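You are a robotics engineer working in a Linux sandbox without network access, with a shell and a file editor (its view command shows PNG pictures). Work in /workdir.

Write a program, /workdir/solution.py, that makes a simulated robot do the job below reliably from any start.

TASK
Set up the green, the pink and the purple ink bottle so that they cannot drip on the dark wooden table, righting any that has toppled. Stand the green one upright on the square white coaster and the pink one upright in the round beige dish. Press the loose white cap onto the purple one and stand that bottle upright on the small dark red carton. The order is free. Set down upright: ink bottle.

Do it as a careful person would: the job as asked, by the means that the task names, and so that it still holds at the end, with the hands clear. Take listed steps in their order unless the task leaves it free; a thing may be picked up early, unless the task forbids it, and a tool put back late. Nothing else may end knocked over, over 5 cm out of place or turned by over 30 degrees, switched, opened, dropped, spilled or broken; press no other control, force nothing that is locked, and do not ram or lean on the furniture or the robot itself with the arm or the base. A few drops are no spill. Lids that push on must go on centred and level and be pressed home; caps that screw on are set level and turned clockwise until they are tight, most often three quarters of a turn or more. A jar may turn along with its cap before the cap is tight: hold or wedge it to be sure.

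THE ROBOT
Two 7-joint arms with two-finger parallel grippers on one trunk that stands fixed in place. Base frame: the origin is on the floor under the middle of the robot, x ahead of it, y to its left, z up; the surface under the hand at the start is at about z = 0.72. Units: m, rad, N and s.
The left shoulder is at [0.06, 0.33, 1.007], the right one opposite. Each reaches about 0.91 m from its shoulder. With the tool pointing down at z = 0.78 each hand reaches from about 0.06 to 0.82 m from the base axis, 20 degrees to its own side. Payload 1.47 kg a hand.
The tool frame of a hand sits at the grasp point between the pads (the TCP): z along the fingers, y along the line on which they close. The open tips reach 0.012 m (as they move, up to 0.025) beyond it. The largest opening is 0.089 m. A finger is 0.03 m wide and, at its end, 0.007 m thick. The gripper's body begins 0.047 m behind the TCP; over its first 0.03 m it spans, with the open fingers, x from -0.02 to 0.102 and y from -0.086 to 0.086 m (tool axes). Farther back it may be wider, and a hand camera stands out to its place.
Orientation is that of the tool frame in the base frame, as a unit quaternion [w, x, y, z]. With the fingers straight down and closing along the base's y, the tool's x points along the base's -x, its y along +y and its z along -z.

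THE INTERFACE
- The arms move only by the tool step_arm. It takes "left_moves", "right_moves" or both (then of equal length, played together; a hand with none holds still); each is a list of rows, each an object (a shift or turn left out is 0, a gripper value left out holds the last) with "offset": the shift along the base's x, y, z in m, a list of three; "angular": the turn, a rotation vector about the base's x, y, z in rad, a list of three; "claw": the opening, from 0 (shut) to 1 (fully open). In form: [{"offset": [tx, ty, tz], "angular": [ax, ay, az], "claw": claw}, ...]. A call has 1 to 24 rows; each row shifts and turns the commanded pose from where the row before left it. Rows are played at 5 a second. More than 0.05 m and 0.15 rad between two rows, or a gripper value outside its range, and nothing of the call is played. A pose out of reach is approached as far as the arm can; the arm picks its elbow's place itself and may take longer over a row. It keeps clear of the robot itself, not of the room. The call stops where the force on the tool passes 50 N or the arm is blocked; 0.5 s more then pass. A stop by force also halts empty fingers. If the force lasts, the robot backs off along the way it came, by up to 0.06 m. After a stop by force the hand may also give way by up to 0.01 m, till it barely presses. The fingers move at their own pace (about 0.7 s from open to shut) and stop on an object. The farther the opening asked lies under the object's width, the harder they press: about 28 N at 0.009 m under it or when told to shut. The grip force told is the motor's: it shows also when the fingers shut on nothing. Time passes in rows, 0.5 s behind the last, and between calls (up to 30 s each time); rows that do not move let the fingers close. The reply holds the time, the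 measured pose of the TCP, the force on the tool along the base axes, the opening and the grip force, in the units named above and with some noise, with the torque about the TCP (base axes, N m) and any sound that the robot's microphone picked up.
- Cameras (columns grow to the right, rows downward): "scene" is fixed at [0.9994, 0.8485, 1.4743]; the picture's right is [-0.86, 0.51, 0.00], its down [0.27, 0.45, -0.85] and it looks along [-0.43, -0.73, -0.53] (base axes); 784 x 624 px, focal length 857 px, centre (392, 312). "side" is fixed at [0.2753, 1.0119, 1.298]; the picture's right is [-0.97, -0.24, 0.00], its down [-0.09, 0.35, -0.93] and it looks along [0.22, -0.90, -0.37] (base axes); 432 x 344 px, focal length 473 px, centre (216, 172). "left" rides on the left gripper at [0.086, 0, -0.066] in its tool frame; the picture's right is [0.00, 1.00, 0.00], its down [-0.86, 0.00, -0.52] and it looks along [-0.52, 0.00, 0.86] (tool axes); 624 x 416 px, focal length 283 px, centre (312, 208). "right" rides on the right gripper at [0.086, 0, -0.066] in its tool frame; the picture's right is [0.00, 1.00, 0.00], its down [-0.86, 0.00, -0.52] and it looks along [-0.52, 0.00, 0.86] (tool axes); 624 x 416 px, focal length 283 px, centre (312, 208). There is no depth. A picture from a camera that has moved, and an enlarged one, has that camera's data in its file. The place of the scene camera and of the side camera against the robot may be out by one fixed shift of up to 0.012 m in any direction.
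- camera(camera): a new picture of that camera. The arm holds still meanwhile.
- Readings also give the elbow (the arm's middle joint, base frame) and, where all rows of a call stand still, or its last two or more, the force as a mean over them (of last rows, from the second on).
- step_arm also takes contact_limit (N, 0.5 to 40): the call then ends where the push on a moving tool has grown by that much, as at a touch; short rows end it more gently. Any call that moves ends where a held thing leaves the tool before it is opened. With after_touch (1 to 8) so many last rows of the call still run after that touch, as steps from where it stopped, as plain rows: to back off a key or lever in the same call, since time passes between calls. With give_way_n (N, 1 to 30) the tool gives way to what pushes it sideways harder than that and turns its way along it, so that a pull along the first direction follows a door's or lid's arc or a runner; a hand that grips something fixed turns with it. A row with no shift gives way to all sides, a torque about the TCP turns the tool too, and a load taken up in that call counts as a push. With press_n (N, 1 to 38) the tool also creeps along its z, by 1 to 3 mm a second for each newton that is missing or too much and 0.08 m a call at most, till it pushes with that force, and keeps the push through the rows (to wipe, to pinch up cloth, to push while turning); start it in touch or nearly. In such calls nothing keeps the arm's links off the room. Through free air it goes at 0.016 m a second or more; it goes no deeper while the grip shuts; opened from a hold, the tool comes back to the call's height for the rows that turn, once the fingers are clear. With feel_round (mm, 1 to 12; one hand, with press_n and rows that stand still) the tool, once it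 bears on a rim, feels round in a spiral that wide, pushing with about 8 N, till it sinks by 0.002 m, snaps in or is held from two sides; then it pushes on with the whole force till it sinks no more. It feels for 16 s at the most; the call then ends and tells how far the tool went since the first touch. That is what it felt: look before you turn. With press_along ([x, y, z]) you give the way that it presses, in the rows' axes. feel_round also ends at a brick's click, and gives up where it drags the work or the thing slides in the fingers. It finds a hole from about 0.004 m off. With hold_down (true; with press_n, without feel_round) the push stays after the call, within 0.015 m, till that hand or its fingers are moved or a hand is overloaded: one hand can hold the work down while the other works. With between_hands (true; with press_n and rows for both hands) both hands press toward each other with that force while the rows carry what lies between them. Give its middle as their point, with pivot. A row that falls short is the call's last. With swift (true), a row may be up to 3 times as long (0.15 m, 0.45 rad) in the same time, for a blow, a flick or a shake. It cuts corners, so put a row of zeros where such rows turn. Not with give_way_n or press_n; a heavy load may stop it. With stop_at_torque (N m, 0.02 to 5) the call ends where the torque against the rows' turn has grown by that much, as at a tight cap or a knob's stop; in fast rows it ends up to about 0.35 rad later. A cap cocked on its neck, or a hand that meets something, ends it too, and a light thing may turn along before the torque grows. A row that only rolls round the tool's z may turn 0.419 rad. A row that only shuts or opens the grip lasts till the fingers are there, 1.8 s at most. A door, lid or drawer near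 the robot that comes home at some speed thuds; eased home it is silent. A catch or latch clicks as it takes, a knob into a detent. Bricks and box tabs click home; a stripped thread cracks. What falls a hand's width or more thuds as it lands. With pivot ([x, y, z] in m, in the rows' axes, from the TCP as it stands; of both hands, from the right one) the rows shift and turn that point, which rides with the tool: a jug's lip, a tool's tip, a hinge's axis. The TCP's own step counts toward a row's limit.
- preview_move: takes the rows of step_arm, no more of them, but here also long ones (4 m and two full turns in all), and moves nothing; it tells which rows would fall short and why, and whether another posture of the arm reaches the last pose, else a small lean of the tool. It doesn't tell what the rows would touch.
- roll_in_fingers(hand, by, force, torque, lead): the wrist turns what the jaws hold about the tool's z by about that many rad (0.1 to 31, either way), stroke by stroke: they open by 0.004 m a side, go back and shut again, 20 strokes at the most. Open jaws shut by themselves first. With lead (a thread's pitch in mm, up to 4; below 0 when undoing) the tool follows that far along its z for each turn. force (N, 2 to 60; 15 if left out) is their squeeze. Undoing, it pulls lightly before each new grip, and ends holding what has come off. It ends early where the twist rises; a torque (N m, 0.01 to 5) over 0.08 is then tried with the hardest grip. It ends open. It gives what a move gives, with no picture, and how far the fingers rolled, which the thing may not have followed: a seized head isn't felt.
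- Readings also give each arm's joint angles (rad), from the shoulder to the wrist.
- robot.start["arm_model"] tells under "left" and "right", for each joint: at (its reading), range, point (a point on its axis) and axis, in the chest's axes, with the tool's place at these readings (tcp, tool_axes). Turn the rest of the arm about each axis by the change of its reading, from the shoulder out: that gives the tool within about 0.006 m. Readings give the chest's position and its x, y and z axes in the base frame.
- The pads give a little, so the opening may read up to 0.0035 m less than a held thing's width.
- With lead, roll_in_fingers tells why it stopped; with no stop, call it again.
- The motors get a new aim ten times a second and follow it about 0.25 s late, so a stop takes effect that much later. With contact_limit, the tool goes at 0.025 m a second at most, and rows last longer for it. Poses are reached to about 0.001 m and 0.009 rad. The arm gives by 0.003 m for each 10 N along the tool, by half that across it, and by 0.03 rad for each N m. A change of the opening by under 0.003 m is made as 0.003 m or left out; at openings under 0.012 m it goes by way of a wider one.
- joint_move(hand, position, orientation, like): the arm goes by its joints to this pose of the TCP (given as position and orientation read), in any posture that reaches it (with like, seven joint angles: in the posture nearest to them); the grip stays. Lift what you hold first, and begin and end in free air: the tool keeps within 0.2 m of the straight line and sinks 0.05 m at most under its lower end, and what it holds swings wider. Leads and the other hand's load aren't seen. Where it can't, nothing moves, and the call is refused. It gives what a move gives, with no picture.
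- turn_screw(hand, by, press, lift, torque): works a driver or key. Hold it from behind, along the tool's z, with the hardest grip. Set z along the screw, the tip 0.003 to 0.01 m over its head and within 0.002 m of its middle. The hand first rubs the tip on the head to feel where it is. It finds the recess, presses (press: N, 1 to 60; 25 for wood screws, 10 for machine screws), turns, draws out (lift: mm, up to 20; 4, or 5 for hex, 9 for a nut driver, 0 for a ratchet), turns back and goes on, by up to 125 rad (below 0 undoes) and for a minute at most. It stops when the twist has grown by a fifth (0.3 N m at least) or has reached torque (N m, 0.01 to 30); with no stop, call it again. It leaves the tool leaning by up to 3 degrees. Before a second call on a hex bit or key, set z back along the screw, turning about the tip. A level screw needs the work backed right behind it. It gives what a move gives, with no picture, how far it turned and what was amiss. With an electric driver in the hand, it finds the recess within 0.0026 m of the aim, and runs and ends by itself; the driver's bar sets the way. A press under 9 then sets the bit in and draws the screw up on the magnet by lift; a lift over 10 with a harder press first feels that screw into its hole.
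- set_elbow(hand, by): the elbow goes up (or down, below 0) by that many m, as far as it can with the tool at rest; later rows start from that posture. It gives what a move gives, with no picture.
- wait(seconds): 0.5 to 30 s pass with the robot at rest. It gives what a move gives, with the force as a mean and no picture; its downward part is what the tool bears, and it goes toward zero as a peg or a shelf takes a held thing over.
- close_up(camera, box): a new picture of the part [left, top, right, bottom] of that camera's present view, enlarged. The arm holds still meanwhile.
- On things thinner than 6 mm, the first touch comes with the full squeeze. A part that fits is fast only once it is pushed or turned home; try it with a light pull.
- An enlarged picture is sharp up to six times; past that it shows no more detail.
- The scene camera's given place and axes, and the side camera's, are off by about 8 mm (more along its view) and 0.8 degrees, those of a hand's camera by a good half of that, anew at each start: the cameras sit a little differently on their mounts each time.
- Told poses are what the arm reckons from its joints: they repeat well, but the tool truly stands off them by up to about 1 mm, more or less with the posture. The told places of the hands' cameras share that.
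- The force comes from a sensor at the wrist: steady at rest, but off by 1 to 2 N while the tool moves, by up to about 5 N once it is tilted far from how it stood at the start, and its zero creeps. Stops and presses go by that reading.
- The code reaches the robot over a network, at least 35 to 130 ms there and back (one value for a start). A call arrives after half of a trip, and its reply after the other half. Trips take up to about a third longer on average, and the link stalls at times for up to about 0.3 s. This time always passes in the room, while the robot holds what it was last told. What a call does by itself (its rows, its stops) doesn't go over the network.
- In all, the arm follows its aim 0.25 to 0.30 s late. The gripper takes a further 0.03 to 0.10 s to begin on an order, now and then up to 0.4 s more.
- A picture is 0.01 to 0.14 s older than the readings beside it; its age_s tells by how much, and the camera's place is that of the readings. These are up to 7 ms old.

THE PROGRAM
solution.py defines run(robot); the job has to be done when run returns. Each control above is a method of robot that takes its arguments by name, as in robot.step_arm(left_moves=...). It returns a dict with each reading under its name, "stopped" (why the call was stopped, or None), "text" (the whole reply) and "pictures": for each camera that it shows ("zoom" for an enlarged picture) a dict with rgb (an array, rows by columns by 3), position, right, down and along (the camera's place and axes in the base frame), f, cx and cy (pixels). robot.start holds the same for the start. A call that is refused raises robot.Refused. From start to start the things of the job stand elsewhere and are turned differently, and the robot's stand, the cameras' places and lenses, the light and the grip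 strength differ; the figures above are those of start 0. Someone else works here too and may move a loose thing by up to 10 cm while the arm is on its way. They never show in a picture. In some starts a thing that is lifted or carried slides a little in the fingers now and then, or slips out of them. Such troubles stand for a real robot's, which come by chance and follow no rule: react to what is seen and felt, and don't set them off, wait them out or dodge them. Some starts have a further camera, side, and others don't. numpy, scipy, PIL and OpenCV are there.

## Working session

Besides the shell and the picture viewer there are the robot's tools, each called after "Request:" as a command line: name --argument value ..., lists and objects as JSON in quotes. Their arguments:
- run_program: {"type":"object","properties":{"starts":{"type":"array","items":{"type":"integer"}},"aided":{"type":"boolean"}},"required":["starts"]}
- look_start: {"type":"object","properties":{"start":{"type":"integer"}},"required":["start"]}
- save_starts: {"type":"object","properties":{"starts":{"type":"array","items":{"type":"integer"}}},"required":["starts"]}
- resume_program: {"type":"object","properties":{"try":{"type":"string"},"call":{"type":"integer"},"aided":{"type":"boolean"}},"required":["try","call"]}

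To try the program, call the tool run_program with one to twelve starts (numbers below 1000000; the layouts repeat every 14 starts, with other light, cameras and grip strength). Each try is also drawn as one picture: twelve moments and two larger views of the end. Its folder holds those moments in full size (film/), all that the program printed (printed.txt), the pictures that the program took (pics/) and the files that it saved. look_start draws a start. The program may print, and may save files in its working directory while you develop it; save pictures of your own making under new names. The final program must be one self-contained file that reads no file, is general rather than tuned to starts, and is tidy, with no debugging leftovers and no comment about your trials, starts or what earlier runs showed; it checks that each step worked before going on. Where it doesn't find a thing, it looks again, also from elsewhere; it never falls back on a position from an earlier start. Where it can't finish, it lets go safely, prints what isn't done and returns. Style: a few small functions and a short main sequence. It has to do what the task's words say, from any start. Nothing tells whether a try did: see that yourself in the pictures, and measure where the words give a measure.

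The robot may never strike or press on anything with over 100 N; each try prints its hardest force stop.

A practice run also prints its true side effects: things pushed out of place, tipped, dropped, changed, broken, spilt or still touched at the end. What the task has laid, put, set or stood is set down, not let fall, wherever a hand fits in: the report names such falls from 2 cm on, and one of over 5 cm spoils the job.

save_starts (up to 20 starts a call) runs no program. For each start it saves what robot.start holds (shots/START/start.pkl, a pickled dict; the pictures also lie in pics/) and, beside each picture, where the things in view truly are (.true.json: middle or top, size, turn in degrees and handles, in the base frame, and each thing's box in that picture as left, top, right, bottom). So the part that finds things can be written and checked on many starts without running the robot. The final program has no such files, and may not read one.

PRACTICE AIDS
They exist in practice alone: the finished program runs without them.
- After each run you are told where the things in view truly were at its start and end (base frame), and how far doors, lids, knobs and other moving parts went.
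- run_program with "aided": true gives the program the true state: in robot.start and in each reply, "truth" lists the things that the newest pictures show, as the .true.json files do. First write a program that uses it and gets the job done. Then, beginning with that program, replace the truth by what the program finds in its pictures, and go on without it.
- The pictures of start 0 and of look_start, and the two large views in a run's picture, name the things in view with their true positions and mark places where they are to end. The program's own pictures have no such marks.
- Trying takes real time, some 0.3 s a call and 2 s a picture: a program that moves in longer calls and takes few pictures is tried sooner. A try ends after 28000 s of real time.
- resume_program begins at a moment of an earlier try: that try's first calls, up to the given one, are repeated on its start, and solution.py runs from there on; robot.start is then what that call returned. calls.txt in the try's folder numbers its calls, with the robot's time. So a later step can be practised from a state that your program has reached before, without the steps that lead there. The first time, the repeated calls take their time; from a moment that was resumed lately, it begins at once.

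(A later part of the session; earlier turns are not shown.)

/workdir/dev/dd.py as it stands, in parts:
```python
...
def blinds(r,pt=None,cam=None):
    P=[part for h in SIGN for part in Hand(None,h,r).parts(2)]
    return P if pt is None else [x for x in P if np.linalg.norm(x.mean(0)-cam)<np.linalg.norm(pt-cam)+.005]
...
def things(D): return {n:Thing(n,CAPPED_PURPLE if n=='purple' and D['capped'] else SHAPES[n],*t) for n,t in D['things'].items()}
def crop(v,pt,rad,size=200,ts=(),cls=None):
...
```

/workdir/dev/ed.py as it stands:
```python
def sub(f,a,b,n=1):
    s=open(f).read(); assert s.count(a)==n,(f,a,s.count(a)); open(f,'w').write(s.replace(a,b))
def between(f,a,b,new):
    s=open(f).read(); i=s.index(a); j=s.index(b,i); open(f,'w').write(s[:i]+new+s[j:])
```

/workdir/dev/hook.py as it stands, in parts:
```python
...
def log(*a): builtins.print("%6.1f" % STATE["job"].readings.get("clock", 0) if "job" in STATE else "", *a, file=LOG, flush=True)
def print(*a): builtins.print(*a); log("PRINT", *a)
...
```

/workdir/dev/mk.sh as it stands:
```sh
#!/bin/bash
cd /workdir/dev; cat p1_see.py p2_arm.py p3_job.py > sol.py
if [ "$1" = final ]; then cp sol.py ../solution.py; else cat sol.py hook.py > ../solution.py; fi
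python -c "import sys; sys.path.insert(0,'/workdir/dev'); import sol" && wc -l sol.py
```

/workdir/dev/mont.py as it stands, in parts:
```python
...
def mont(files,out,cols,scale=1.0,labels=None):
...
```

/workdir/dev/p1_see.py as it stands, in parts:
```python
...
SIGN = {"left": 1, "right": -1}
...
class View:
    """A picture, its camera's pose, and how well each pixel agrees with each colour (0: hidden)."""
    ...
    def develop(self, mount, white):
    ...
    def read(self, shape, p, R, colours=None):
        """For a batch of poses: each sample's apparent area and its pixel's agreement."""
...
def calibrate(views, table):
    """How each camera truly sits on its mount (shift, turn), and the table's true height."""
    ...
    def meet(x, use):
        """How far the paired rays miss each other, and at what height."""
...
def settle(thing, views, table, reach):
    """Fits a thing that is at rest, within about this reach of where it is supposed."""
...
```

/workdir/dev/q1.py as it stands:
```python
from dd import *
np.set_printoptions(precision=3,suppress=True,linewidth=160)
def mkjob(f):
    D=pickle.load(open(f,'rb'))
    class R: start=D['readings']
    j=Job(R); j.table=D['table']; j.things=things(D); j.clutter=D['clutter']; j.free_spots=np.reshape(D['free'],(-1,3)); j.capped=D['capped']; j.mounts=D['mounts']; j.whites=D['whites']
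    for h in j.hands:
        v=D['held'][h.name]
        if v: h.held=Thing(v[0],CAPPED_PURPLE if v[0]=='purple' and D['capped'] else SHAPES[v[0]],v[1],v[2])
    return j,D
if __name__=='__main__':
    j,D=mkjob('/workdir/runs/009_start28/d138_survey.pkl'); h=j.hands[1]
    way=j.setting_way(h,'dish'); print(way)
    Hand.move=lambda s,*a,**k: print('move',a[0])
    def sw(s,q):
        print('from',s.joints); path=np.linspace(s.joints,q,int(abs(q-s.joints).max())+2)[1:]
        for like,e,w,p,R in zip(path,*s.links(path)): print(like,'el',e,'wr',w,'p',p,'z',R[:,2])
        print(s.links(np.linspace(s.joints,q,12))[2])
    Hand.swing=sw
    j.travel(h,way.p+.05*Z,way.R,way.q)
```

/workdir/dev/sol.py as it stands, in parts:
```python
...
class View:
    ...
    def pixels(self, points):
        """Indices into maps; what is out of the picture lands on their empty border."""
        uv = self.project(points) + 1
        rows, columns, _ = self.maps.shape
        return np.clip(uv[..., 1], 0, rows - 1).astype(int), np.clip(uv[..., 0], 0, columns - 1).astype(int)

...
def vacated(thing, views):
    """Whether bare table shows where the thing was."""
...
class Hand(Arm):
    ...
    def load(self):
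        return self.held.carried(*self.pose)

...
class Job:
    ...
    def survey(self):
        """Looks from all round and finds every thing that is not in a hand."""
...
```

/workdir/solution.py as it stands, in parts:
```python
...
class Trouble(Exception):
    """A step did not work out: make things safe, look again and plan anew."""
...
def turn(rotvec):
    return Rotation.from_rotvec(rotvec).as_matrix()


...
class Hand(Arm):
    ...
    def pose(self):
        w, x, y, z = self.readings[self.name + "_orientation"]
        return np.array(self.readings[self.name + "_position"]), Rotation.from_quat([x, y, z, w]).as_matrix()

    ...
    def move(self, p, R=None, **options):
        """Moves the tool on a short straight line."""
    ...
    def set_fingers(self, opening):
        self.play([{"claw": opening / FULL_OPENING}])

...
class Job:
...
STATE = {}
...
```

```bash
cd /workdir/dev && ls ../runs/015_start100/pics | head -5; python - <<'E'
from ed import *
between('p1_see.py','''    x = np.zeros(len(prior))
    for gate''','''def agreement''','''    def residuals(x):
        miss, height = meet(x, use)
        return np.r_[miss * 4 / gate, x / prior, np.full(4, (height[flat].mean() - table) / 0.001)]

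    x, level = np.zeros(len(prior)), table
    for gate, window in ((0.03, 0.012), (0.005, 0.006), (0.002, 0.003), (0.002, 0.003)):
        miss, height = meet(x, slice(None))
        use = (abs(miss) < gate) & (height > table - 0.04) & (height < table + 0.18)
        level = np.median(height[use & (abs(height - level) < 2 * window)])
        flat = abs(height[use] - level) < window
        x = least_squares(residuals, x, loss="soft_l1", x_scale=prior, ftol=1e-5).x
        level = np.median(meet(x, use)[1][flat])
    return dict(zip(cameras, x.reshape(-1, 6))), level


''')
E
./mk.sh; cat > q14.py <<'E'
from q1 import *
import glob,json,re,time
from PIL import Image
def pic(d,name):
    f=sorted(glob.glob(d+'/pics/*_%s.png'%name))[0]; J=json.load(open(f[:-4]+'.json')); J['rgb']=np.array(Image.open(f).convert('RGB')); return J
for d in sorted(glob.glob('../runs/015_*'))[int(sys.argv[1])::2]:
    f=sorted(glob.glob(d+'/*survey.pkl'))[0]; D=pickle.load(open(f,'rb')); T=things(D)
    L=open(d+'/log.txt').read().split('SURVEY')[1].split('\n')[1:8]
    true={l.split()[1]:T[l.split()[1]].middle-np.array(eval(re.search(r'err (\[[^]]*\])',l).group(1)))/1e3 for l in L if 'err' in l}
    def errs(m,tb):
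        V=[View(c,p,blinds(p['readings'])).develop(m[c],D['whites'][c]) for _,c,p in D['last']]
        return np.array([settle(T[n],V,tb,.0015).middle-true[n] for n in ('green','pink','purple','cap','coaster') if n in true])*1e3
    o='%s old %.4f rms %s'%(d[-3:],D['table'],np.sqrt((errs(D['mounts'],D['table'])**2).mean(0)).round(1))
    for first in ([View(c,pic(d,c)) for c in SIGN],[]):
        t0=time.time(); m,t=calibrate(first+[View(c,p) for _,c,p in D['last']],.72)
        o+=' | %.4f %s %.0fs'%(t,np.sqrt((errs(m,t)**2).mean(0)).round(1),time.time()-t0)
    print(o,flush=True)
E
export OMP_NUM_THREADS=1; python q14.py 0 & python q14.py 1; wait
```

```text
000_left.json
000_left.png
000_right.json
000_right.png
000_scene.json
1244 sol.py
100 old 0.7203 rms [1.3 0.9 0.8] | 0.7202 [1.2 0.8 0.7] 14s | 0.7197 [1.2 0.8 0.5] 11s
101 old 0.7197 rms [2.  0.6 0.6] | 0.7198 [1.9 0.7 0.5] 17s | 0.7193 [1.6 0.4 1.2] 12s
102 old 0.7203 rms [0.8 0.9 0.5] | 0.7201 [0.7 0.9 0.5] 19s | 0.7197 [0.5 0.9 0.3] 14s
103 old 0.7210 rms [0.3 0.5 0.8] | 0.7205 [0.3 0.4 0.5] 19s | 0.7195 [0.8 0.3 0.9] 12s
104 old 0.7206 rms [1.5 0.5 1.2] | 0.7203 [1.7 0.5 1. ] 14s | 0.7196 [1.4 1.3 0.5] 12s
105 old 0.7202 rms [0.4 0.7 0.3] | 0.7197 [0.2 0.9 0.7] 12s | 0.7193 [0.2 0.8 0.9] 10s
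106 old 0.7199 rms [1.5 1.  0.8] | 0.7199 [1.5 1.  0.8] 14s | 0.7195 [1.4 1.1 1. ] 11s
107 old 0.7204 rms [1.2 0.4 0.7] | 0.7202 [1.2 0.4 0.5] 15s | 0.7197 [1.  0.5 0.4] 11s
110 old 0.7207 rms [1.1 0.8 0.9] | 0.7203 [1.1 0.7 0.8] 14s | 0.7196 [0.9 0.8 0.4] 10s
109 old 0.7201 rms [1.  0.4 0.5] | 0.7201 [1.1 0.4 0.6] 19s | 0.7196 [1.1 0.4 0.5] 13s
113 old 0.7189 rms [1.1 0.4 1.1] | 0.7195 [1.  0.4 0.5] 17s | 0.7186 [0.7 0.6 1.7] 12s
111 old 0.7201 rms [0.7 0.4 0.6] | 0.7200 [0.6 0.4 0.6] 16s | 0.7199 [0.8 0.4 0.4] 11s
```

```bash
cd /workdir/dev && cat > drill.py <<'E'

# ======== development drill: let the cap fall once, to practise picking it up again
_deliver = Job.deliver
def deliver(j, hand):
    if hand.held.name == "cap" and not STATE.get("dropped"):
        STATE["dropped"] = True
        r = np.random.default_rng(int(j.things["purple"].p[0] * 1e6))
        hand.move(hand.pose[0] + Z * r.uniform(.05, .1), turn(np.r_[r.normal(0, .25, 2), 0]) @ hand.pose[1])
        hand.held = None; hand.set_fingers(.04)
        raise Trouble("drill: cap let fall")
    return _deliver(j, hand)
Job.deliver = deliver
_undone = Job.undone
Job.undone = lambda j: [] if j.capped else _undone(j)
E
./mk.sh; cat drill.py >> ../solution.py; python -c "import ast;ast.parse(open('/workdir/solution.py').read())"
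```

```text
1244 sol.py
```

Request:
run_program --starts '[114,115,116,117,118,119,120,121,123,124]' --aided true

```text
start 114: the program ran to its end; ended at 1177 s after 857 calls; force stops 0; side effects: ink refill/cap tipped; picture: runs/019_start114/film.png
truly, at the start (base frame, m): ink refill middle [0.62, 0.097, 0.79], turned -180.0 degrees; coaster blank middle [0.537, -0.076, 0.722], turned -3.0 degrees; ink refill middle [0.701, 0.034, 0.734], turned -127.0 degrees; sorting dish middle [0.521, 0.124, 0.738], turned -98.0 degrees; ink refill middle [0.531, -0.187, 0.765], turned -152.0 degrees; gems carton middle [0.778, 0.076, 0.75], turned 6.0 degrees; ink refill cap middle [0.62, 0.097, 0.841], turned -180.0 degrees; ink refill cap middle [0.625, -0.2, 0.825], turned 180.0 degrees; packing tape middle [0.495, 0.285, 0.744], turned 180.0 degrees; ink refill middle [0.625, -0.2, 0.769], turned 180.0 degrees; storage box middle [0.66, -0.2, 0.795], turned 180.0 degrees; ink refill cap middle [0.53, 0.03, 0.731], turned 180.0 degrees; rubber stamp middle [0.64, 0.09, 0.735], turned 180.0 degrees; paper pad middle [0.764, 0.219, 0.75], turned 179.0 degrees; file folder middle [0.651, 0.591, 0.903], turned -133.0 degrees; file folder middle [0.651, 0.59, 0.897], turned -133.0 degrees
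truly, at the end (base frame, m): ink refill middle [0.62, 0.097, 0.79], turned -180.0 degrees; coaster blank middle [0.537, -0.076, 0.722], turned -3.0 degrees; ink refill middle [0.523, 0.123, 0.77], turned 174.0 degrees; sorting dish middle [0.521, 0.124, 0.738], turned -98.0 degrees; ink refill middle [0.531, -0.187, 0.765], turned -152.0 degrees; gems carton middle [0.778, 0.076, 0.75], turned 6.0 degrees; ink refill cap middle [0.523, 0.123, 0.826], turned 174.0 degrees; ink refill cap middle [0.625, -0.2, 0.825], turned 180.0 degrees; packing tape middle [0.495, 0.285, 0.744], turned 180.0 degrees; ink refill cap middle [0.62, 0.097, 0.841], turned -180.0 degrees; ink refill middle [0.625, -0.2, 0.769], turned 180.0 degrees; storage box middle [0.66, -0.2, 0.795], turned 180.0 degrees; file folder middle [0.651, 0.591, 0.903], turned -133.0 degrees; file folder middle [0.651, 0.59, 0.897], turned -133.0 degrees; ring binder middle [0.649, 0.591, 0.869], turned -133.0 degrees; file folder middle [0.665, 0.595, 0.908], turned -133.0 degrees
Looking again: drill: cap let fall
Looking again: the dish is not where it was
Looking again: the dish is not where it was
Looking again: the dish is not where it was
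Looking again: the dish is not where it was
Looking again: the dish is not where it was
Looking again: the dish is not where it was
Looking again: the dish is not where it was
Looking again: the dish is not where it was
Looking again: the dish is not where it was
Looking again: the dish is not where it was
Looking again: the dish is not where it was
Looking again: the dish is not where it was
Looking again: the dish is not where it was
Looking again: the dish is not where it was
Looking again: the dish is not where it was
Not done: green, purple, cap

start 115: the program ran to its end; ended at 263 s after 220 calls; force stops 0; side effects: none; picture: runs/019_start115/film.png
truly, at the start (base frame, m): ink refill middle [0.67, 0.047, 0.79], turned -180.0 degrees; coaster blank middle [0.558, -0.106, 0.722], turned 62.0 degrees; ink refill middle [0.749, -0.026, 0.734], turned -105.0 degrees; sorting dish middle [0.514, 0.071, 0.738], turned 101.0 degrees; ink refill middle [0.483, -0.302, 0.765], turned 93.0 degrees; gems carton middle [0.746, -0.088, 0.75], turned 65.0 degrees; ink refill cap middle [0.675, -0.25, 0.825], turned 180.0 degrees; ink refill middle [0.675, -0.25, 0.769], turned 180.0 degrees; storage box middle [0.71, -0.25, 0.795], turned 180.0 degrees; ink refill cap middle [0.67, 0.047, 0.841], turned -180.0 degrees; packing tape middle [0.545, 0.235, 0.744], turned 180.0 degrees; lid middle [0.835, -0.24, 0.814], turned 180.0 degrees; ink refill cap middle [0.58, -0.02, 0.731], turned 180.0 degrees; button jar middle [0.835, -0.24, 0.769], turned 180.0 degrees; rubber stamp middle [0.69, 0.04, 0.735], turned 180.0 degrees; ink refill cap middle [0.803, -0.041, 0.734], turned -105.0 degrees
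truly, at the end (base frame, m): ink refill middle [0.67, 0.047, 0.79], turned -180.0 degrees; coaster blank middle [0.558, -0.106, 0.722], turned 62.0 degrees; ink refill middle [0.749, -0.026, 0.734], turned -105.0 degrees; sorting dish middle [0.514, 0.071, 0.738], turned 101.0 degrees; ink refill middle [0.483, -0.303, 0.765], turned 93.0 degrees; gems carton middle [0.746, -0.088, 0.75], turned 65.0 degrees; ink refill cap middle [0.483, -0.303, 0.821], turned 51.0 degrees; packing tape middle [0.545, 0.235, 0.744], turned 180.0 degrees; ink refill cap middle [0.675, -0.25, 0.825], turned 180.0 degrees; ink refill middle [0.675, -0.25, 0.769], turned 180.0 degrees; storage box middle [0.71, -0.25, 0.795], turned 180.0 degrees; file folder middle [0.701, 0.541, 0.903], turned -133.0 degrees; file folder middle [0.701, 0.54, 0.897], turned -133.0 degrees; ring binder middle [0.699, 0.541, 0.869], turned -133.0 degrees; ink refill cap middle [0.67, 0.047, 0.841], turned -180.0 degrees; file folder middle [0.715, 0.545, 0.908], turned -133.0 degrees
Looking again: drill: cap let fall
While backing off: the right hand fell short
All three bottles stand in their places and the purple one is capped.

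start 116: the program ran to its end; ended at 816 s after 871 calls; force stops 0; side effects: none; picture: runs/019_start116/film.png
truly, at the start (base frame, m): ink refill middle [0.62, 0.147, 0.79], turned -180.0 degrees; coaster blank middle [0.658, -0.016, 0.722], turned 9.0 degrees; ink refill middle [0.7, 0.076, 0.734], turned -100.0 degrees; sorting dish middle [0.479, 0.186, 0.738], turned 59.0 degrees; ink refill middle [0.437, -0.127, 0.765], turned -175.0 degrees; gems carton middle [0.791, 0.127, 0.75], turned 36.0 degrees; ink refill cap middle [0.62, 0.147, 0.841], turned -180.0 degrees; ink refill cap middle [0.625, -0.15, 0.825], turned 180.0 degrees; packing tape middle [0.495, 0.335, 0.744], turned 180.0 degrees; ink refill middle [0.625, -0.15, 0.769], turned 180.0 degrees; storage box middle [0.66, -0.15, 0.795], turned 180.0 degrees; ink refill cap middle [0.53, 0.08, 0.731], turned 180.0 degrees; rubber stamp middle [0.64, 0.14, 0.735], turned 180.0 degrees; lid middle [0.785, -0.14, 0.814], turned 180.0 degrees
truly, at the end (base frame, m): ink refill middle [0.659, -0.016, 0.764], turned -180.0 degrees; coaster blank middle [0.658, -0.016, 0.722], turned 9.0 degrees; ink refill middle [0.48, 0.185, 0.77], turned -36.0 degrees; sorting dish middle [0.479, 0.186, 0.738], turned 59.0 degrees; ink refill middle [0.439, -0.129, 0.765], turned -174.0 degrees; gems carton middle [0.791, 0.127, 0.75], turned 36.0 degrees; ink refill cap middle [0.48, 0.185, 0.826], turned -36.0 degrees; ink refill cap middle [0.439, -0.129, 0.821], turned -147.0 degrees; packing tape middle [0.495, 0.335, 0.744], turned 180.0 degrees; ink refill cap middle [0.625, -0.15, 0.825], turned 180.0 degrees; ink refill middle [0.625, -0.15, 0.769], turned 180.0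 degrees; storage box middle [0.66, -0.15, 0.795], turned 180.0 degrees; rubber stamp middle [0.64, 0.14, 0.735], turned 180.0 degrees; ink refill cap middle [0.659, -0.016, 0.815], turned -180.0 degrees; paper pad middle [0.764, 0.269, 0.75], turned 179.0 degrees; file folder middle [0.651, 0.641, 0.903], turned -133.0 degrees
Looking again: drill: cap let fall
Looking again: the cap did not snap on
All three bottles stand in their places and the purple one is capped.

start 117: the program ran to its end; ended at 379 s after 295 calls; force stops 0; side effects: none; picture: runs/019_start117/film.png
truly, at the start (base frame, m): ink refill middle [0.67, 0.047, 0.79], turned -180.0 degrees; coaster blank middle [0.708, -0.128, 0.722], turned -179.0 degrees; ink refill middle [0.701, -0.017, 0.734], turned -123.0 degrees; sorting dish middle [0.54, 0.09, 0.738], turned 180.0 degrees; ink refill middle [0.572, -0.113, 0.765], turned -176.0 degrees; gems carton middle [0.799, 0.027, 0.75], turned -91.0 degrees; ink refill cap middle [0.675, -0.25, 0.825], turned 180.0 degrees; storage box middle [0.71, -0.25, 0.795], turned 180.0 degrees; ink refill middle [0.675, -0.25, 0.769], turned 180.0 degrees; lid middle [0.835, -0.24, 0.814], turned 180.0 degrees; ink refill cap middle [0.67, 0.047, 0.841], turned -180.0 degrees; packing tape middle [0.545, 0.235, 0.744], turned 180.0 degrees; button jar middle [0.835, -0.24, 0.769], turned 180.0 degrees; ink refill cap middle [0.58, -0.02, 0.731], turned 180.0 degrees; ink refill cap middle [0.748, -0.048, 0.734], turned -123.0 degrees; rubber stamp middle [0.69, 0.04, 0.735], turned 180.0 degrees
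truly, at the end (base frame, m): ink refill middle [0.67, 0.047, 0.79], turned -180.0 degrees; coaster blank middle [0.708, -0.128, 0.722], turned -179.0 degrees; ink refill middle [0.701, -0.017, 0.734], turned -123.0 degrees; sorting dish middle [0.54, 0.09, 0.738], turned 180.0 degrees; ink refill middle [0.572, -0.112, 0.765], turned -176.0 degrees; gems carton middle [0.799, 0.027, 0.75], turned -91.0 degrees; ink refill cap middle [0.572, -0.112, 0.821], turned -62.0 degrees; packing tape middle [0.545, 0.235, 0.744], turned 180.0 degrees; ink refill cap middle [0.675, -0.25, 0.825], turned 180.0 degrees; ink refill middle [0.675, -0.25, 0.769], turned 180.0 degrees; storage box middle [0.71, -0.25, 0.795], turned 180.0 degrees; file folder middle [0.701, 0.541, 0.903], turned -133.0 degrees; file folder middle [0.701, 0.54, 0.897], turned -133.0 degrees; ink refill cap middle [0.67, 0.047, 0.841], turned -180.0 degrees; ring binder middle [0.699, 0.541, 0.869], turned -133.0 degrees; file folder middle [0.715, 0.545, 0.908], turned -133.0 degrees
Looking again: drill: cap let fall
All three bottles stand in their places and the purple one is capped.

start 118: the program ran to its end; ended at 410 s after 338 calls; force stops 0; side effects: none; picture: runs/019_start118/film.png
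truly, at the start (base frame, m): ink refill middle [0.62, 0.047, 0.79], turned -180.0 degrees; coaster blank middle [0.547, -0.108, 0.722], turned -82.0 degrees; ink refill middle [0.608, -0.055, 0.734], turned -122.0 degrees; sorting dish middle [0.509, 0.086, 0.738], turned 2.0 degrees; ink refill middle [0.476, -0.019, 0.765], turned 158.0 degrees; gems carton middle [0.759, -0.016, 0.75], turned -156.0 degrees; packing tape middle [0.495, 0.235, 0.744], turned 180.0 degrees; ink refill cap middle [0.625, -0.25, 0.825], turned 180.0 degrees; ink refill cap middle [0.62, 0.047, 0.841], turned -180.0 degrees; ink refill middle [0.625, -0.25, 0.769], turned 180.0 degrees; storage box middle [0.66, -0.25, 0.795], turned 180.0 degrees; ink refill cap middle [0.53, -0.02, 0.731], turned 180.0 degrees; rubber stamp middle [0.64, 0.04, 0.735], turned 180.0 degrees; ink refill cap middle [0.655, -0.085, 0.734], turned -122.0 degrees; file folder middle [0.651, 0.541, 0.903], turned -133.0 degrees; file folder middle [0.651, 0.54, 0.897], turned -133.0 degrees
truly, at the end (base frame, m): ink refill middle [0.547, -0.11, 0.764], turned 165.0 degrees; coaster blank middle [0.546, -0.109, 0.722], turned -82.0 degrees; ink refill middle [0.51, 0.085, 0.77], turned -122.0 degrees; sorting dish middle [0.509, 0.086, 0.738], turned 2.0 degrees; ink refill middle [0.476, -0.019, 0.765], turned 158.0 degrees; gems carton middle [0.759, -0.016, 0.75], turned -156.0 degrees; ink refill cap middle [0.625, -0.25, 0.825], turned 180.0 degrees; packing tape middle [0.495, 0.235, 0.744], turned 180.0 degrees; ink refill cap middle [0.51, 0.085, 0.826], turned -122.0 degrees; ink refill cap middle [0.547, -0.11, 0.815], turned 165.0 degrees; ink refill middle [0.625, -0.25, 0.769], turned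 180.0 degrees; storage box middle [0.66, -0.25, 0.795], turned 180.0 degrees; ink refill cap middle [0.476, -0.019, 0.821], turned 72.0 degrees; file folder middle [0.651, 0.541, 0.903], turned -133.0 degrees; file folder middle [0.651, 0.54, 0.897], turned -133.0 degrees; ring binder middle [0.649, 0.541, 0.869], turned -133.0 degrees
Looking again: drill: cap let fall
All three bottles stand in their places and the purple one is capped.

start 119: the program ran to its end; ended at 405 s after 378 calls; force stops 0; side effects: none; picture: runs/019_start119/film.png
truly, at the start (base frame, m): ink refill middle [0.62, 0.097, 0.79], turned -180.0 degrees; coaster blank middle [0.467, -0.085, 0.722], turned 61.0 degrees; ink refill middle [0.697, 0.007, 0.734], turned 83.0 degrees; sorting dish middle [0.49, 0.14, 0.738], turned 180.0 degrees; ink refill middle [0.551, -0.198, 0.765], turned 83.0 degrees; gems carton middle [0.747, -0.055, 0.75], turned -15.0 degrees; ink refill cap middle [0.625, -0.2, 0.825], turned 180.0 degrees; ink refill cap middle [0.62, 0.097, 0.841], turned -180.0 degrees; ink refill middle [0.625, -0.2, 0.769], turned 180.0 degrees; storage box middle [0.66, -0.2, 0.795], turned 180.0 degrees; packing tape middle [0.495, 0.285, 0.744], turned 180.0 degrees; ink refill cap middle [0.53, 0.03, 0.731], turned 180.0 degrees; lid middle [0.785, -0.19, 0.814], turned 180.0 degrees; rubber stamp middle [0.64, 0.09, 0.735], turned 180.0 degrees
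truly, at the end (base frame, m): ink refill middle [0.468, -0.085, 0.764], turned 150.0 degrees; coaster blank middle [0.467, -0.085, 0.722], turned 61.0 degrees; ink refill middle [0.49, 0.14, 0.77], turned -6.0 degrees; sorting dish middle [0.49, 0.14, 0.738], turned 180.0 degrees; ink refill middle [0.551, -0.198, 0.765], turned 83.0 degrees; gems carton middle [0.747, -0.055, 0.75], turned -15.0 degrees; ink refill cap middle [0.551, -0.198, 0.821], turned 140.0 degrees; ink refill cap middle [0.49, 0.14, 0.826], turned -6.0 degrees; ink refill cap middle [0.625, -0.2, 0.825], turned 180.0 degrees; packing tape middle [0.495, 0.285, 0.744], turned 180.0 degrees; ink refill cap middle [0.468, -0.085, 0.815], turned 150.0 degrees; ink refill middle [0.625, -0.2, 0.769], turned 180.0 degrees; storage box middle [0.66, -0.2, 0.795], turned 180.0 degrees; file folder middle [0.651, 0.591, 0.903], turned -133.0 degrees; file folder middle [0.651, 0.59, 0.897], turned -133.0 degrees; ring binder middle [0.649, 0.591, 0.869], turned -133.0 degrees
Looking again: drill: cap let fall
All three bottles stand in their places and the purple one is capped.

start 120: the program ran to its end; ended at 328 s after 274 calls; force stops 0; side effects: none; picture: runs/019_start120/film.png
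truly, at the start (base frame, m): ink refill middle [0.62, 0.097, 0.79], turned -180.0 degrees; coaster blank middle [0.587, -0.071, 0.722], turned -80.0 degrees; ink refill middle [0.697, 0.007, 0.734], turned 85.0 degrees; sorting dish middle [0.44, 0.128, 0.738], turned -103.0 degrees; ink refill middle [0.434, -0.163, 0.765], turned 154.0 degrees; gems carton middle [0.703, -0.043, 0.75], turned 175.0 degrees; ink refill cap middle [0.62, 0.097, 0.841], turned -180.0 degrees; ink refill cap middle [0.625, -0.2, 0.825], turned 180.0 degrees; packing tape middle [0.495, 0.285, 0.744], turned 180.0 degrees; ink refill cap middle [0.53, 0.03, 0.731], turned 180.0 degrees; ink refill middle [0.625, -0.2, 0.769], turned 180.0 degrees; storage box middle [0.66, -0.2, 0.795], turned 180.0 degrees; rubber stamp middle [0.64, 0.09, 0.735], turned 180.0 degrees; lid middle [0.785, -0.19, 0.814], turned 180.0 degrees; paper pad middle [0.764, 0.219, 0.75], turned 179.0 degrees; paper pad middle [0.76, 0.223, 0.738], turned 178.0 degrees
truly, at the end (base frame, m): ink refill middle [0.588, -0.07, 0.764], turned 166.0 degrees; coaster blank middle [0.587, -0.071, 0.722], turned -80.0 degrees; ink refill middle [0.697, 0.007, 0.734], turned 85.0 degrees; sorting dish middle [0.44, 0.128, 0.738], turned -103.0 degrees; ink refill middle [0.435, -0.163, 0.765], turned 154.0 degrees; gems carton middle [0.703, -0.043, 0.75], turned 175.0 degrees; ink refill cap middle [0.435, -0.163, 0.821], turned 139.0 degrees; ink refill cap middle [0.625, -0.2, 0.825], turned 180.0 degrees; packing tape middle [0.495, 0.285, 0.744], turned 180.0 degrees; ink refill middle [0.625, -0.2, 0.769], turned 180.0 degrees; storage box middle [0.66, -0.2, 0.795], turned 180.0 degrees; ink refill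 cap middle [0.588, -0.07, 0.815], turned 166.0 degrees; file folder middle [0.651, 0.591, 0.903], turned -133.0 degrees; file folder middle [0.651, 0.59, 0.897], turned -133.0 degrees; ring binder middle [0.649, 0.591, 0.869], turned -133.0 degrees; file folder middle [0.665, 0.595, 0.908], turned -133.0 degrees
Looking again: drill: cap let fall
All three bottles stand in their places and the purple one is capped.

start 121: the program ran to its end; ended at 255 s after 219 calls; force stops 0; side effects: none; picture: runs/019_start121/film.png
truly, at the start (base frame, m): ink refill middle [0.62, 0.147, 0.79], turned -180.0 degrees; coaster blank middle [0.5, 0.002, 0.722], turned -85.0 degrees; ink refill middle [0.684, 0.064, 0.734], turned 76.0 degrees; sorting dish middle [0.469, 0.19, 0.738], turned -32.0 degrees; ink refill middle [0.574, 0.016, 0.765], turned 3.0 degrees; gems carton middle [0.801, 0.089, 0.75], turned 92.0 degrees; packing tape middle [0.495, 0.335, 0.744], turned 180.0 degrees; ink refill cap middle [0.62, 0.148, 0.841], turned -180.0 degrees; ink refill cap middle [0.625, -0.15, 0.825], turned 180.0 degrees; ink refill cap middle [0.53, 0.08, 0.731], turned 180.0 degrees; rubber stamp middle [0.64, 0.14, 0.735], turned 180.0 degrees; ink refill middle [0.625, -0.15, 0.769], turned 180.0 degrees; storage box middle [0.66, -0.15, 0.795], turned 180.0 degrees; paper pad middle [0.764, 0.27, 0.75], turned 179.0 degrees; paper pad middle [0.76, 0.273, 0.738], turned 178.0 degrees; ring binder middle [0.649, 0.641, 0.869], turned -133.0 degrees
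truly, at the end (base frame, m): ink refill middle [0.62, 0.147, 0.79], turned -180.0 degrees; coaster blank middle [0.5, 0.002, 0.722], turned -85.0 degrees; ink refill middle [0.684, 0.064, 0.734], turned 76.0 degrees; sorting dish middle [0.469, 0.19, 0.738], turned -32.0 degrees; ink refill middle [0.574, 0.015, 0.765], turned 3.0 degrees; gems carton middle [0.801, 0.089, 0.75], turned 92.0 degrees; ink refill cap middle [0.62, 0.148, 0.841], turned -180.0 degrees; packing tape middle [0.495, 0.335, 0.744], turned 180.0 degrees; ink refill cap middle [0.625, -0.15, 0.825], turned 180.0 degrees; ink refill middle [0.625, -0.15, 0.769], turned 180.0 degrees; storage box middle [0.66, -0.15, 0.795], turned 180.0 degrees; ink refill cap middle [0.574, 0.015, 0.821], turned -120.0 degrees; rubber stamp middle [0.64, 0.14, 0.735], turned 180.0 degrees; paper pad middle [0.764, 0.27, 0.75], turned 179.0 degrees; file folder middle [0.651, 0.641, 0.903], turned -133.0 degrees; lid middle [0.785, -0.14, 0.814], turned 180.0 degrees
Looking again: drill: cap let fall
All three bottles stand in their places and the purple one is capped.

start 123: the program ran to its end; ended at 1516 s after 1241 calls; force stops 0; side effects: ink refill/cap tipped; ink refill/cap on the floor; picture: runs/019_start123/film.png
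truly, at the start (base frame, m): ink refill middle [0.62, 0.097, 0.79], turned -180.0 degrees; coaster blank middle [0.447, -0.107, 0.722], turned 106.0 degrees; ink refill middle [0.607, 0.006, 0.734], turned 67.0 degrees; sorting dish middle [0.474, 0.132, 0.738], turned -1.0 degrees; ink refill middle [0.614, -0.035, 0.765], turned -86.0 degrees; gems carton middle [0.751, 0.034, 0.75], turned -68.0 degrees; ink refill cap middle [0.62, 0.097, 0.841], turned -180.0 degrees; packing tape middle [0.495, 0.285, 0.744], turned 180.0 degrees; ink refill cap middle [0.53, 0.03, 0.731], turned 180.0 degrees; ink refill cap middle [0.625, -0.2, 0.825], turned 180.0 degrees; rubber stamp middle [0.64, 0.09, 0.735], turned 180.0 degrees; ink refill middle [0.625, -0.2, 0.769], turned 180.0 degrees; storage box middle [0.66, -0.2, 0.795], turned 180.0 degrees; ink refill cap middle [0.659, -0.016, 0.734], turned 67.0 degrees
truly, at the end (base frame, m): ink refill middle [0.446, -0.106, 0.764], turned 150.0 degrees; coaster blank middle [0.447, -0.107, 0.722], turned 106.0 degrees; ink refill middle [0.473, 0.132, 0.77], turned 89.0 degrees; sorting dish middle [0.474, 0.132, 0.738], turned -1.0 degrees; ink refill middle [0.614, -0.035, 0.765], turned -86.0 degrees; gems carton middle [0.751, 0.034, 0.75], turned -68.0 degrees; ink refill cap middle [0.473, 0.132, 0.826], turned 89.0 degrees; ink refill cap middle [0.446, -0.106, 0.815], turned 150.0 degrees; ink refill cap middle [0.625, -0.2, 0.825], turned 180.0 degrees; packing tape middle [0.495, 0.285, 0.744], turned 180.0 degrees; ink refill middle [0.625, -0.2, 0.769], turned 180.0 degrees; storage box middle [0.66, -0.2, 0.795], turned 180.0 degrees; file folder middle [0.651, 0.591, 0.903], turned -133.0 degrees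; file folder middle [0.651, 0.59, 0.897], turned -133.0 degrees; ring binder middle [0.649, 0.591, 0.869], turned -133.0 degrees; file folder middle [0.665, 0.595, 0.908], turned -133.0 degrees
Looking again: drill: cap let fall
Looking again: the fingers did not close on the cap
Looking again: the fingers did not close on the cap
Looking again: the fingers did not close on the cap
Looking again: the fingers did not close on the cap
Looking again: the fingers did not close on the cap
Looking again: the fingers did not close on the cap
Looking again: the fingers did not close on the cap
Looking again: the fingers did not meet the cap
Looking again: the fingers did not close on the cap
Looking again: the cap left the fingers
Looking again: no safe move is in sight
Looking again: no safe move is in sight
Looking again: no safe move is in sight
Looking again: no safe move is in sight
Looking again: no safe move is in sight
Not done: purple, cap

start 124: the program ran to its end; ended at 259 s after 210 calls; force stops 0; side effects: none; picture: runs/019_start124/film.png
truly, at the start (base frame, m): ink refill middle [0.62, 0.047, 0.79], turned -180.0 degrees; coaster blank middle [0.634, -0.099, 0.722], turned -78.0 degrees; ink refill middle [0.698, -0.037, 0.734], turned 81.0 degrees; sorting dish middle [0.526, 0.097, 0.738], turned -46.0 degrees; ink refill middle [0.477, -0.126, 0.765], turned -19.0 degrees; gems carton middle [0.775, -0.089, 0.75], turned -63.0 degrees; ink refill cap middle [0.625, -0.25, 0.825], turned 180.0 degrees; ink refill middle [0.625, -0.25, 0.769], turned 180.0 degrees; storage box middle [0.66, -0.25, 0.795], turned 180.0 degrees; lid middle [0.785, -0.24, 0.814], turned 180.0 degrees; ink refill cap middle [0.62, 0.047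, 0.841], turned -180.0 degrees; button jar middle [0.785, -0.24, 0.769], turned 180.0 degrees; ink refill cap middle [0.53, -0.02, 0.731], turned 180.0 degrees; packing tape middle [0.495, 0.235, 0.744], turned 180.0 degrees; ink refill cap middle [0.754, -0.045, 0.734], turned 81.0 degrees; rubber stamp middle [0.64, 0.04, 0.735], turned 180.0 degrees
truly, at the end (base frame, m): ink refill middle [0.62, 0.047, 0.79], turned -180.0 degrees; coaster blank middle [0.634, -0.099, 0.722], turned -78.0 degrees; ink refill middle [0.698, -0.037, 0.734], turned 81.0 degrees; sorting dish middle [0.526, 0.097, 0.738], turned -46.0 degrees; ink refill middle [0.477, -0.126, 0.765], turned -19.0 degrees; gems carton middle [0.775, -0.089, 0.75], turned -63.0 degrees; ink refill cap middle [0.477, -0.126, 0.821], turned 132.0 degrees; ink refill cap middle [0.625, -0.25, 0.825], turned 180.0 degrees; packing tape middle [0.495, 0.235, 0.744], turned 180.0 degrees; ink refill middle [0.625, -0.25, 0.769], turned 180.0 degrees; storage box middle [0.66, -0.25, 0.795], turned 180.0 degrees; file folder middle [0.651, 0.541, 0.903], turned -133.0 degrees; file folder middle [0.651, 0.54, 0.897], turned -133.0 degrees; ring binder middle [0.649, 0.541, 0.869], turned -133.0 degrees; ink refill cap middle [0.62, 0.047, 0.841], turned -180.0 degrees; file folder middle [0.665, 0.545, 0.908], turned -133.0 degrees
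Looking again: drill: cap let fall
All three bottles stand in their places and the purple one is capped.
```

```bash
cd /workdir/dev && grep -E "vacated|PRINT|taking" ../runs/019_start114/log.txt | cut -c1-130 | head -14; python - <<'E'
from q1 import *
import glob
ims=[]
fs=sorted(glob.glob('../runs/019_start114/*vacated.pkl'))
for f in fs[:2]:
    D,V=load(f,3); t=things(D)['dish']
    ims+=[crop(v,t.middle,.08,200,[t]) for v in V]+[crop(v,t.middle,.08,200,[t],'table') for v in V]+[crop(v,t.middle,.08,200,[t],'beige') for v in V]
    for v in V:
        log=np.log((cv2.GaussianBlur(v.rgb.astype(np.float32),(0,0),.8)+8)/np.float32(D['whites'][v.camera]+8)); a,b=log[...,0]-log[...,1],log[...,2]-log[...,1]
        r,c=v.pixels(t.points); ok=v.maps[r,c,0]!=0; r,c=r[ok]-1,c[ok]-1
        if ok.any(): print(v.camera,D['whites'][v.camera],[np.percentile(x[r,c],[10,50,90]).round(2) for x in (np.degrees(np.arctan2(b,a)),np.hypot(a,b),log.mean(2))])
mont(ims,'m0.png',9)
E
echo; grep -E "cap|PRINT|PUT_|SET_D|PRESS|EASE" ../runs/019_start123/log.txt | grep -v -E "loose|SURVEY|PLAN" | cut -c1-150 | head -42
```

```text
  49.3 taking cap right cost 0.8 a0 h19 hd104/180 gap27/16
 100.6 PRINT Looking again: drill: cap let fall
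 145.8 taking pink left cost 2.6 a100 h28 hd-37/-90 gap14/30
 188.1 taking pink right cost 1.1 a-65 h75 hd127/-165 gap9/30
 228.2 vacated? dish False [[0.32, 0.11], [0.48, 0.03], [0.05, 0.13]]
 231.7 vacated? dish True [[0.43, 0.29], [0.33, 0.25], [0.06, 0.27]]
 231.7 PRINT Looking again: the dish is not where it was
 281.9 taking cap left cost 7.3 a120 h7 hd-4/-4 gap6/30
 300.6 vacated? dish False [[0.22, 0.2], [0.14, 0.37], [0.0, 0.0]]
 307.6 vacated? dish False [[0.27, 0.2], [0.01, 0.03], [0.0, 0.0]]
 320.9 vacated? dish True [[0.31, 0.33], [0.13, 0.35], [0.0, 0.0]]
 320.9 PRINT Looking again: the dish is not where it was
 329.7 vacated? dish False [[0.35, 0.32], [0.07, 0.5], [0.13, 0.38], [0.0, 0.0]]
 390.6 taking cap right cost 4.1 a-88 h17 hd-179/164 gap15/30
left [199.5 210.  214.5] [array([-28.26, -21.45,  19.63]), array([0.05, 0.23, 0.38]), array([-0.84, -0.47, -0.16])]
right [217.  210.  206.5] [array([-32.95, -27.27, -20.36]), array([0.14, 0.42, 0.51]), array([-1.67, -1.17, -0.27])]
scene [220. 219. 229.] [array([-40.57, -32.94,  -4.93]), array([0.03, 0.31, 0.47]), array([-1.64, -0.86, -0.28])]
left [199.5 210.  214.5] [array([-29.11, -21.79,  51.8 ]), array([0.04, 0.23, 0.42]), array([-0.89, -0.44, -0.05])]
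right [217.  210.  206.5] [array([-32.82, -23.87,  81.75]), array([0.03, 0.22, 0.45]), array([-1.13, -0.5 , -0.04])]

  46.0 cap on top cap p[0.6258, -0.0658, 0.81] a[0.0, 0.0, 1.0] err [-33.2, -49.8, 87.0] tilt 0/90 off [10.9, -31.3, 0.0] views 9 merit 0.28
  46.0     cap p[0.5314, 0.0301, 0.72] a[0.0, 0.0, 1.0] err [1.4, 0.1, -0.0] tilt 0/0 merit 0.91
  46.0 taking cap right cost 0.7 a0 h19 hd0/15 gap16/30
  85.0 refit cap p[0.5308, 0.0301, 0.72] a[0.0, 0.0, 1.0] err [0.8, 0.1, -0.0] tilt 0/0
  94.1 PRINT Looking again: drill: cap let fall
 145.6 cap on top cap p[0.6167, -0.0691, 0.81] a[0.0, 0.0, 1.0] err [-42.3, -53.1, 87.0] tilt 0/90 off [2.2, -34.5, 0.0] views 9 merit 0.22
 145.6     cap p[0.6378, 0.2655, 0.72] a[0.0, 0.0, 1.0] err [0.8, -0.5, 4.0] tilt 0/90 merit 0.86
 145.6 taking cap left cost 1.3 a0 h19 hd15/-15 gap8/28
 169.4 refit cap p[0.6364, 0.2648, 0.72] a[0.0, 0.0, 1.0] err [-0.6, -1.2, 4.0] tilt 0/90
 176.6 PRINT Looking again: the fingers did not close on the cap
 222.3     cap p[0.6379, 0.2659, 0.72] a[0.0, 0.0, 1.0] err [0.9, -1.1, 4.0] tilt 0/90 merit 0.82
 222.3 taking cap left cost 1.3 a0 h19 hd15/-15 gap8/28
 244.1 refit cap p[0.6367, 0.2658, 0.72] a[0.0, 0.0, 1.0] err [-0.3, -1.2, 4.0] tilt 0/90
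 253.4 PRINT Looking again: the fingers did not close on the cap
 303.9     cap p[0.6377, 0.266, 0.72] a[0.0, 0.0, 1.0] err [0.7, -1.0, 4.0] tilt 0/90 merit 0.87
 303.9 taking cap left cost 1.3 a0 h19 hd15/0 gap8/30
 327.1 refit cap p[0.6369, 0.266, 0.72] a[0.0, 0.0, 1.0] err [-0.1, -1.0, 4.0] tilt 0/90
 335.4 PRINT Looking again: the fingers did not close on the cap
 385.7     cap p[0.6376, 0.2665, 0.72] a[0.0, 0.0, 1.0] err [1.6, -0.5, 4.0] tilt 0/90 merit 0.81
 385.7 taking cap left cost 1.3 a0 h19 hd15/15 gap8/30
 409.6 refit cap p[0.6364, 0.2656, 0.72] a[0.0, 0.0, 1.0] err [0.4, -1.4, 4.0] tilt 0/90
 416.9 PRINT Looking again: the fingers did not close on the cap
 466.9     cap p[0.6374, 0.2665, 0.72] a[0.0, 0.0, 1.0] err [0.4, -0.5, 4.0] tilt 0/90 merit 0.86
 466.9 taking cap left cost 1.6 a0 h19 hd29/-15 gap6/27
 490.8 refit cap p[0.6365, 0.2657, 0.72] a[0.0, 0.0, 1.0] err [-0.5, -1.3, 4.0] tilt 0/90
 498.4 SET_DOWN
 512.8 refit cap p[0.6103, -0.0327, 0.81] a[0.0, 0.0, 1.0] err [-2.7, 1.3, 4.0] tilt 0/90
 519.9 taking cap right cost 1.7 a12 h19 hd-15/15 gap6/29
 530.8 refit cap p[0.6095, -0.0319, 0.81] a[0.0, 0.0, 1.0] err [-3.5, 2.1, 4.0] tilt 0/90
 538.1 SET_DOWN
 552.5 refit cap p[0.6162, -0.0339, 0.81] a[0.0, 0.0, 1.0] err [-2.8, 1.1, 4.0] tilt 0/90
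 625.2 SET_DOWN
 667.4 SET_DOWN
 689.4 taking cap right cost 1.8 a12 h19 hd29/15 gap5/29
 699.9 refit cap p[0.6166, -0.034, 0.81] a[0.0, 0.0, 1.0] err [-2.4, 1.0, 4.0] tilt 0/90
 707.3 PRINT Looking again: the fingers did not close on the cap
 754.4 cap on top cap p[0.6182, -0.0338, 0.81] a[0.0, 0.0, 1.0] err [-1.8, -0.8, 4.0] tilt 0/90 off [3.6, 1.0, 0.0] views 9 merit 0.79
 754.4     cap p[0.6182, -0.0338, 0.81] a[0.0, 0.0, 1.0] err [-1.8, -0.8, 4.0] tilt 0/90 merit 0.48
 754.4 taking cap right cost 1.8 a12 h19 hd29/15 gap5/29
 775.4 refit cap p[0.6173, -0.0327, 0.81] a[0.0, 0.0, 1.0] err [-2.7, 0.3, 4.0] tilt 0/90
 783.7 PRINT Looking again: the fingers did not close on the cap
 831.4 cap on top cap p[0.6177, -0.0333, 0.81] a[0.0, 0.0, 1.0] err [-2.3, -0.3, 4.0] tilt 0/90 off [3.0, 1.5, 0.0] views 9 merit 0.81
```

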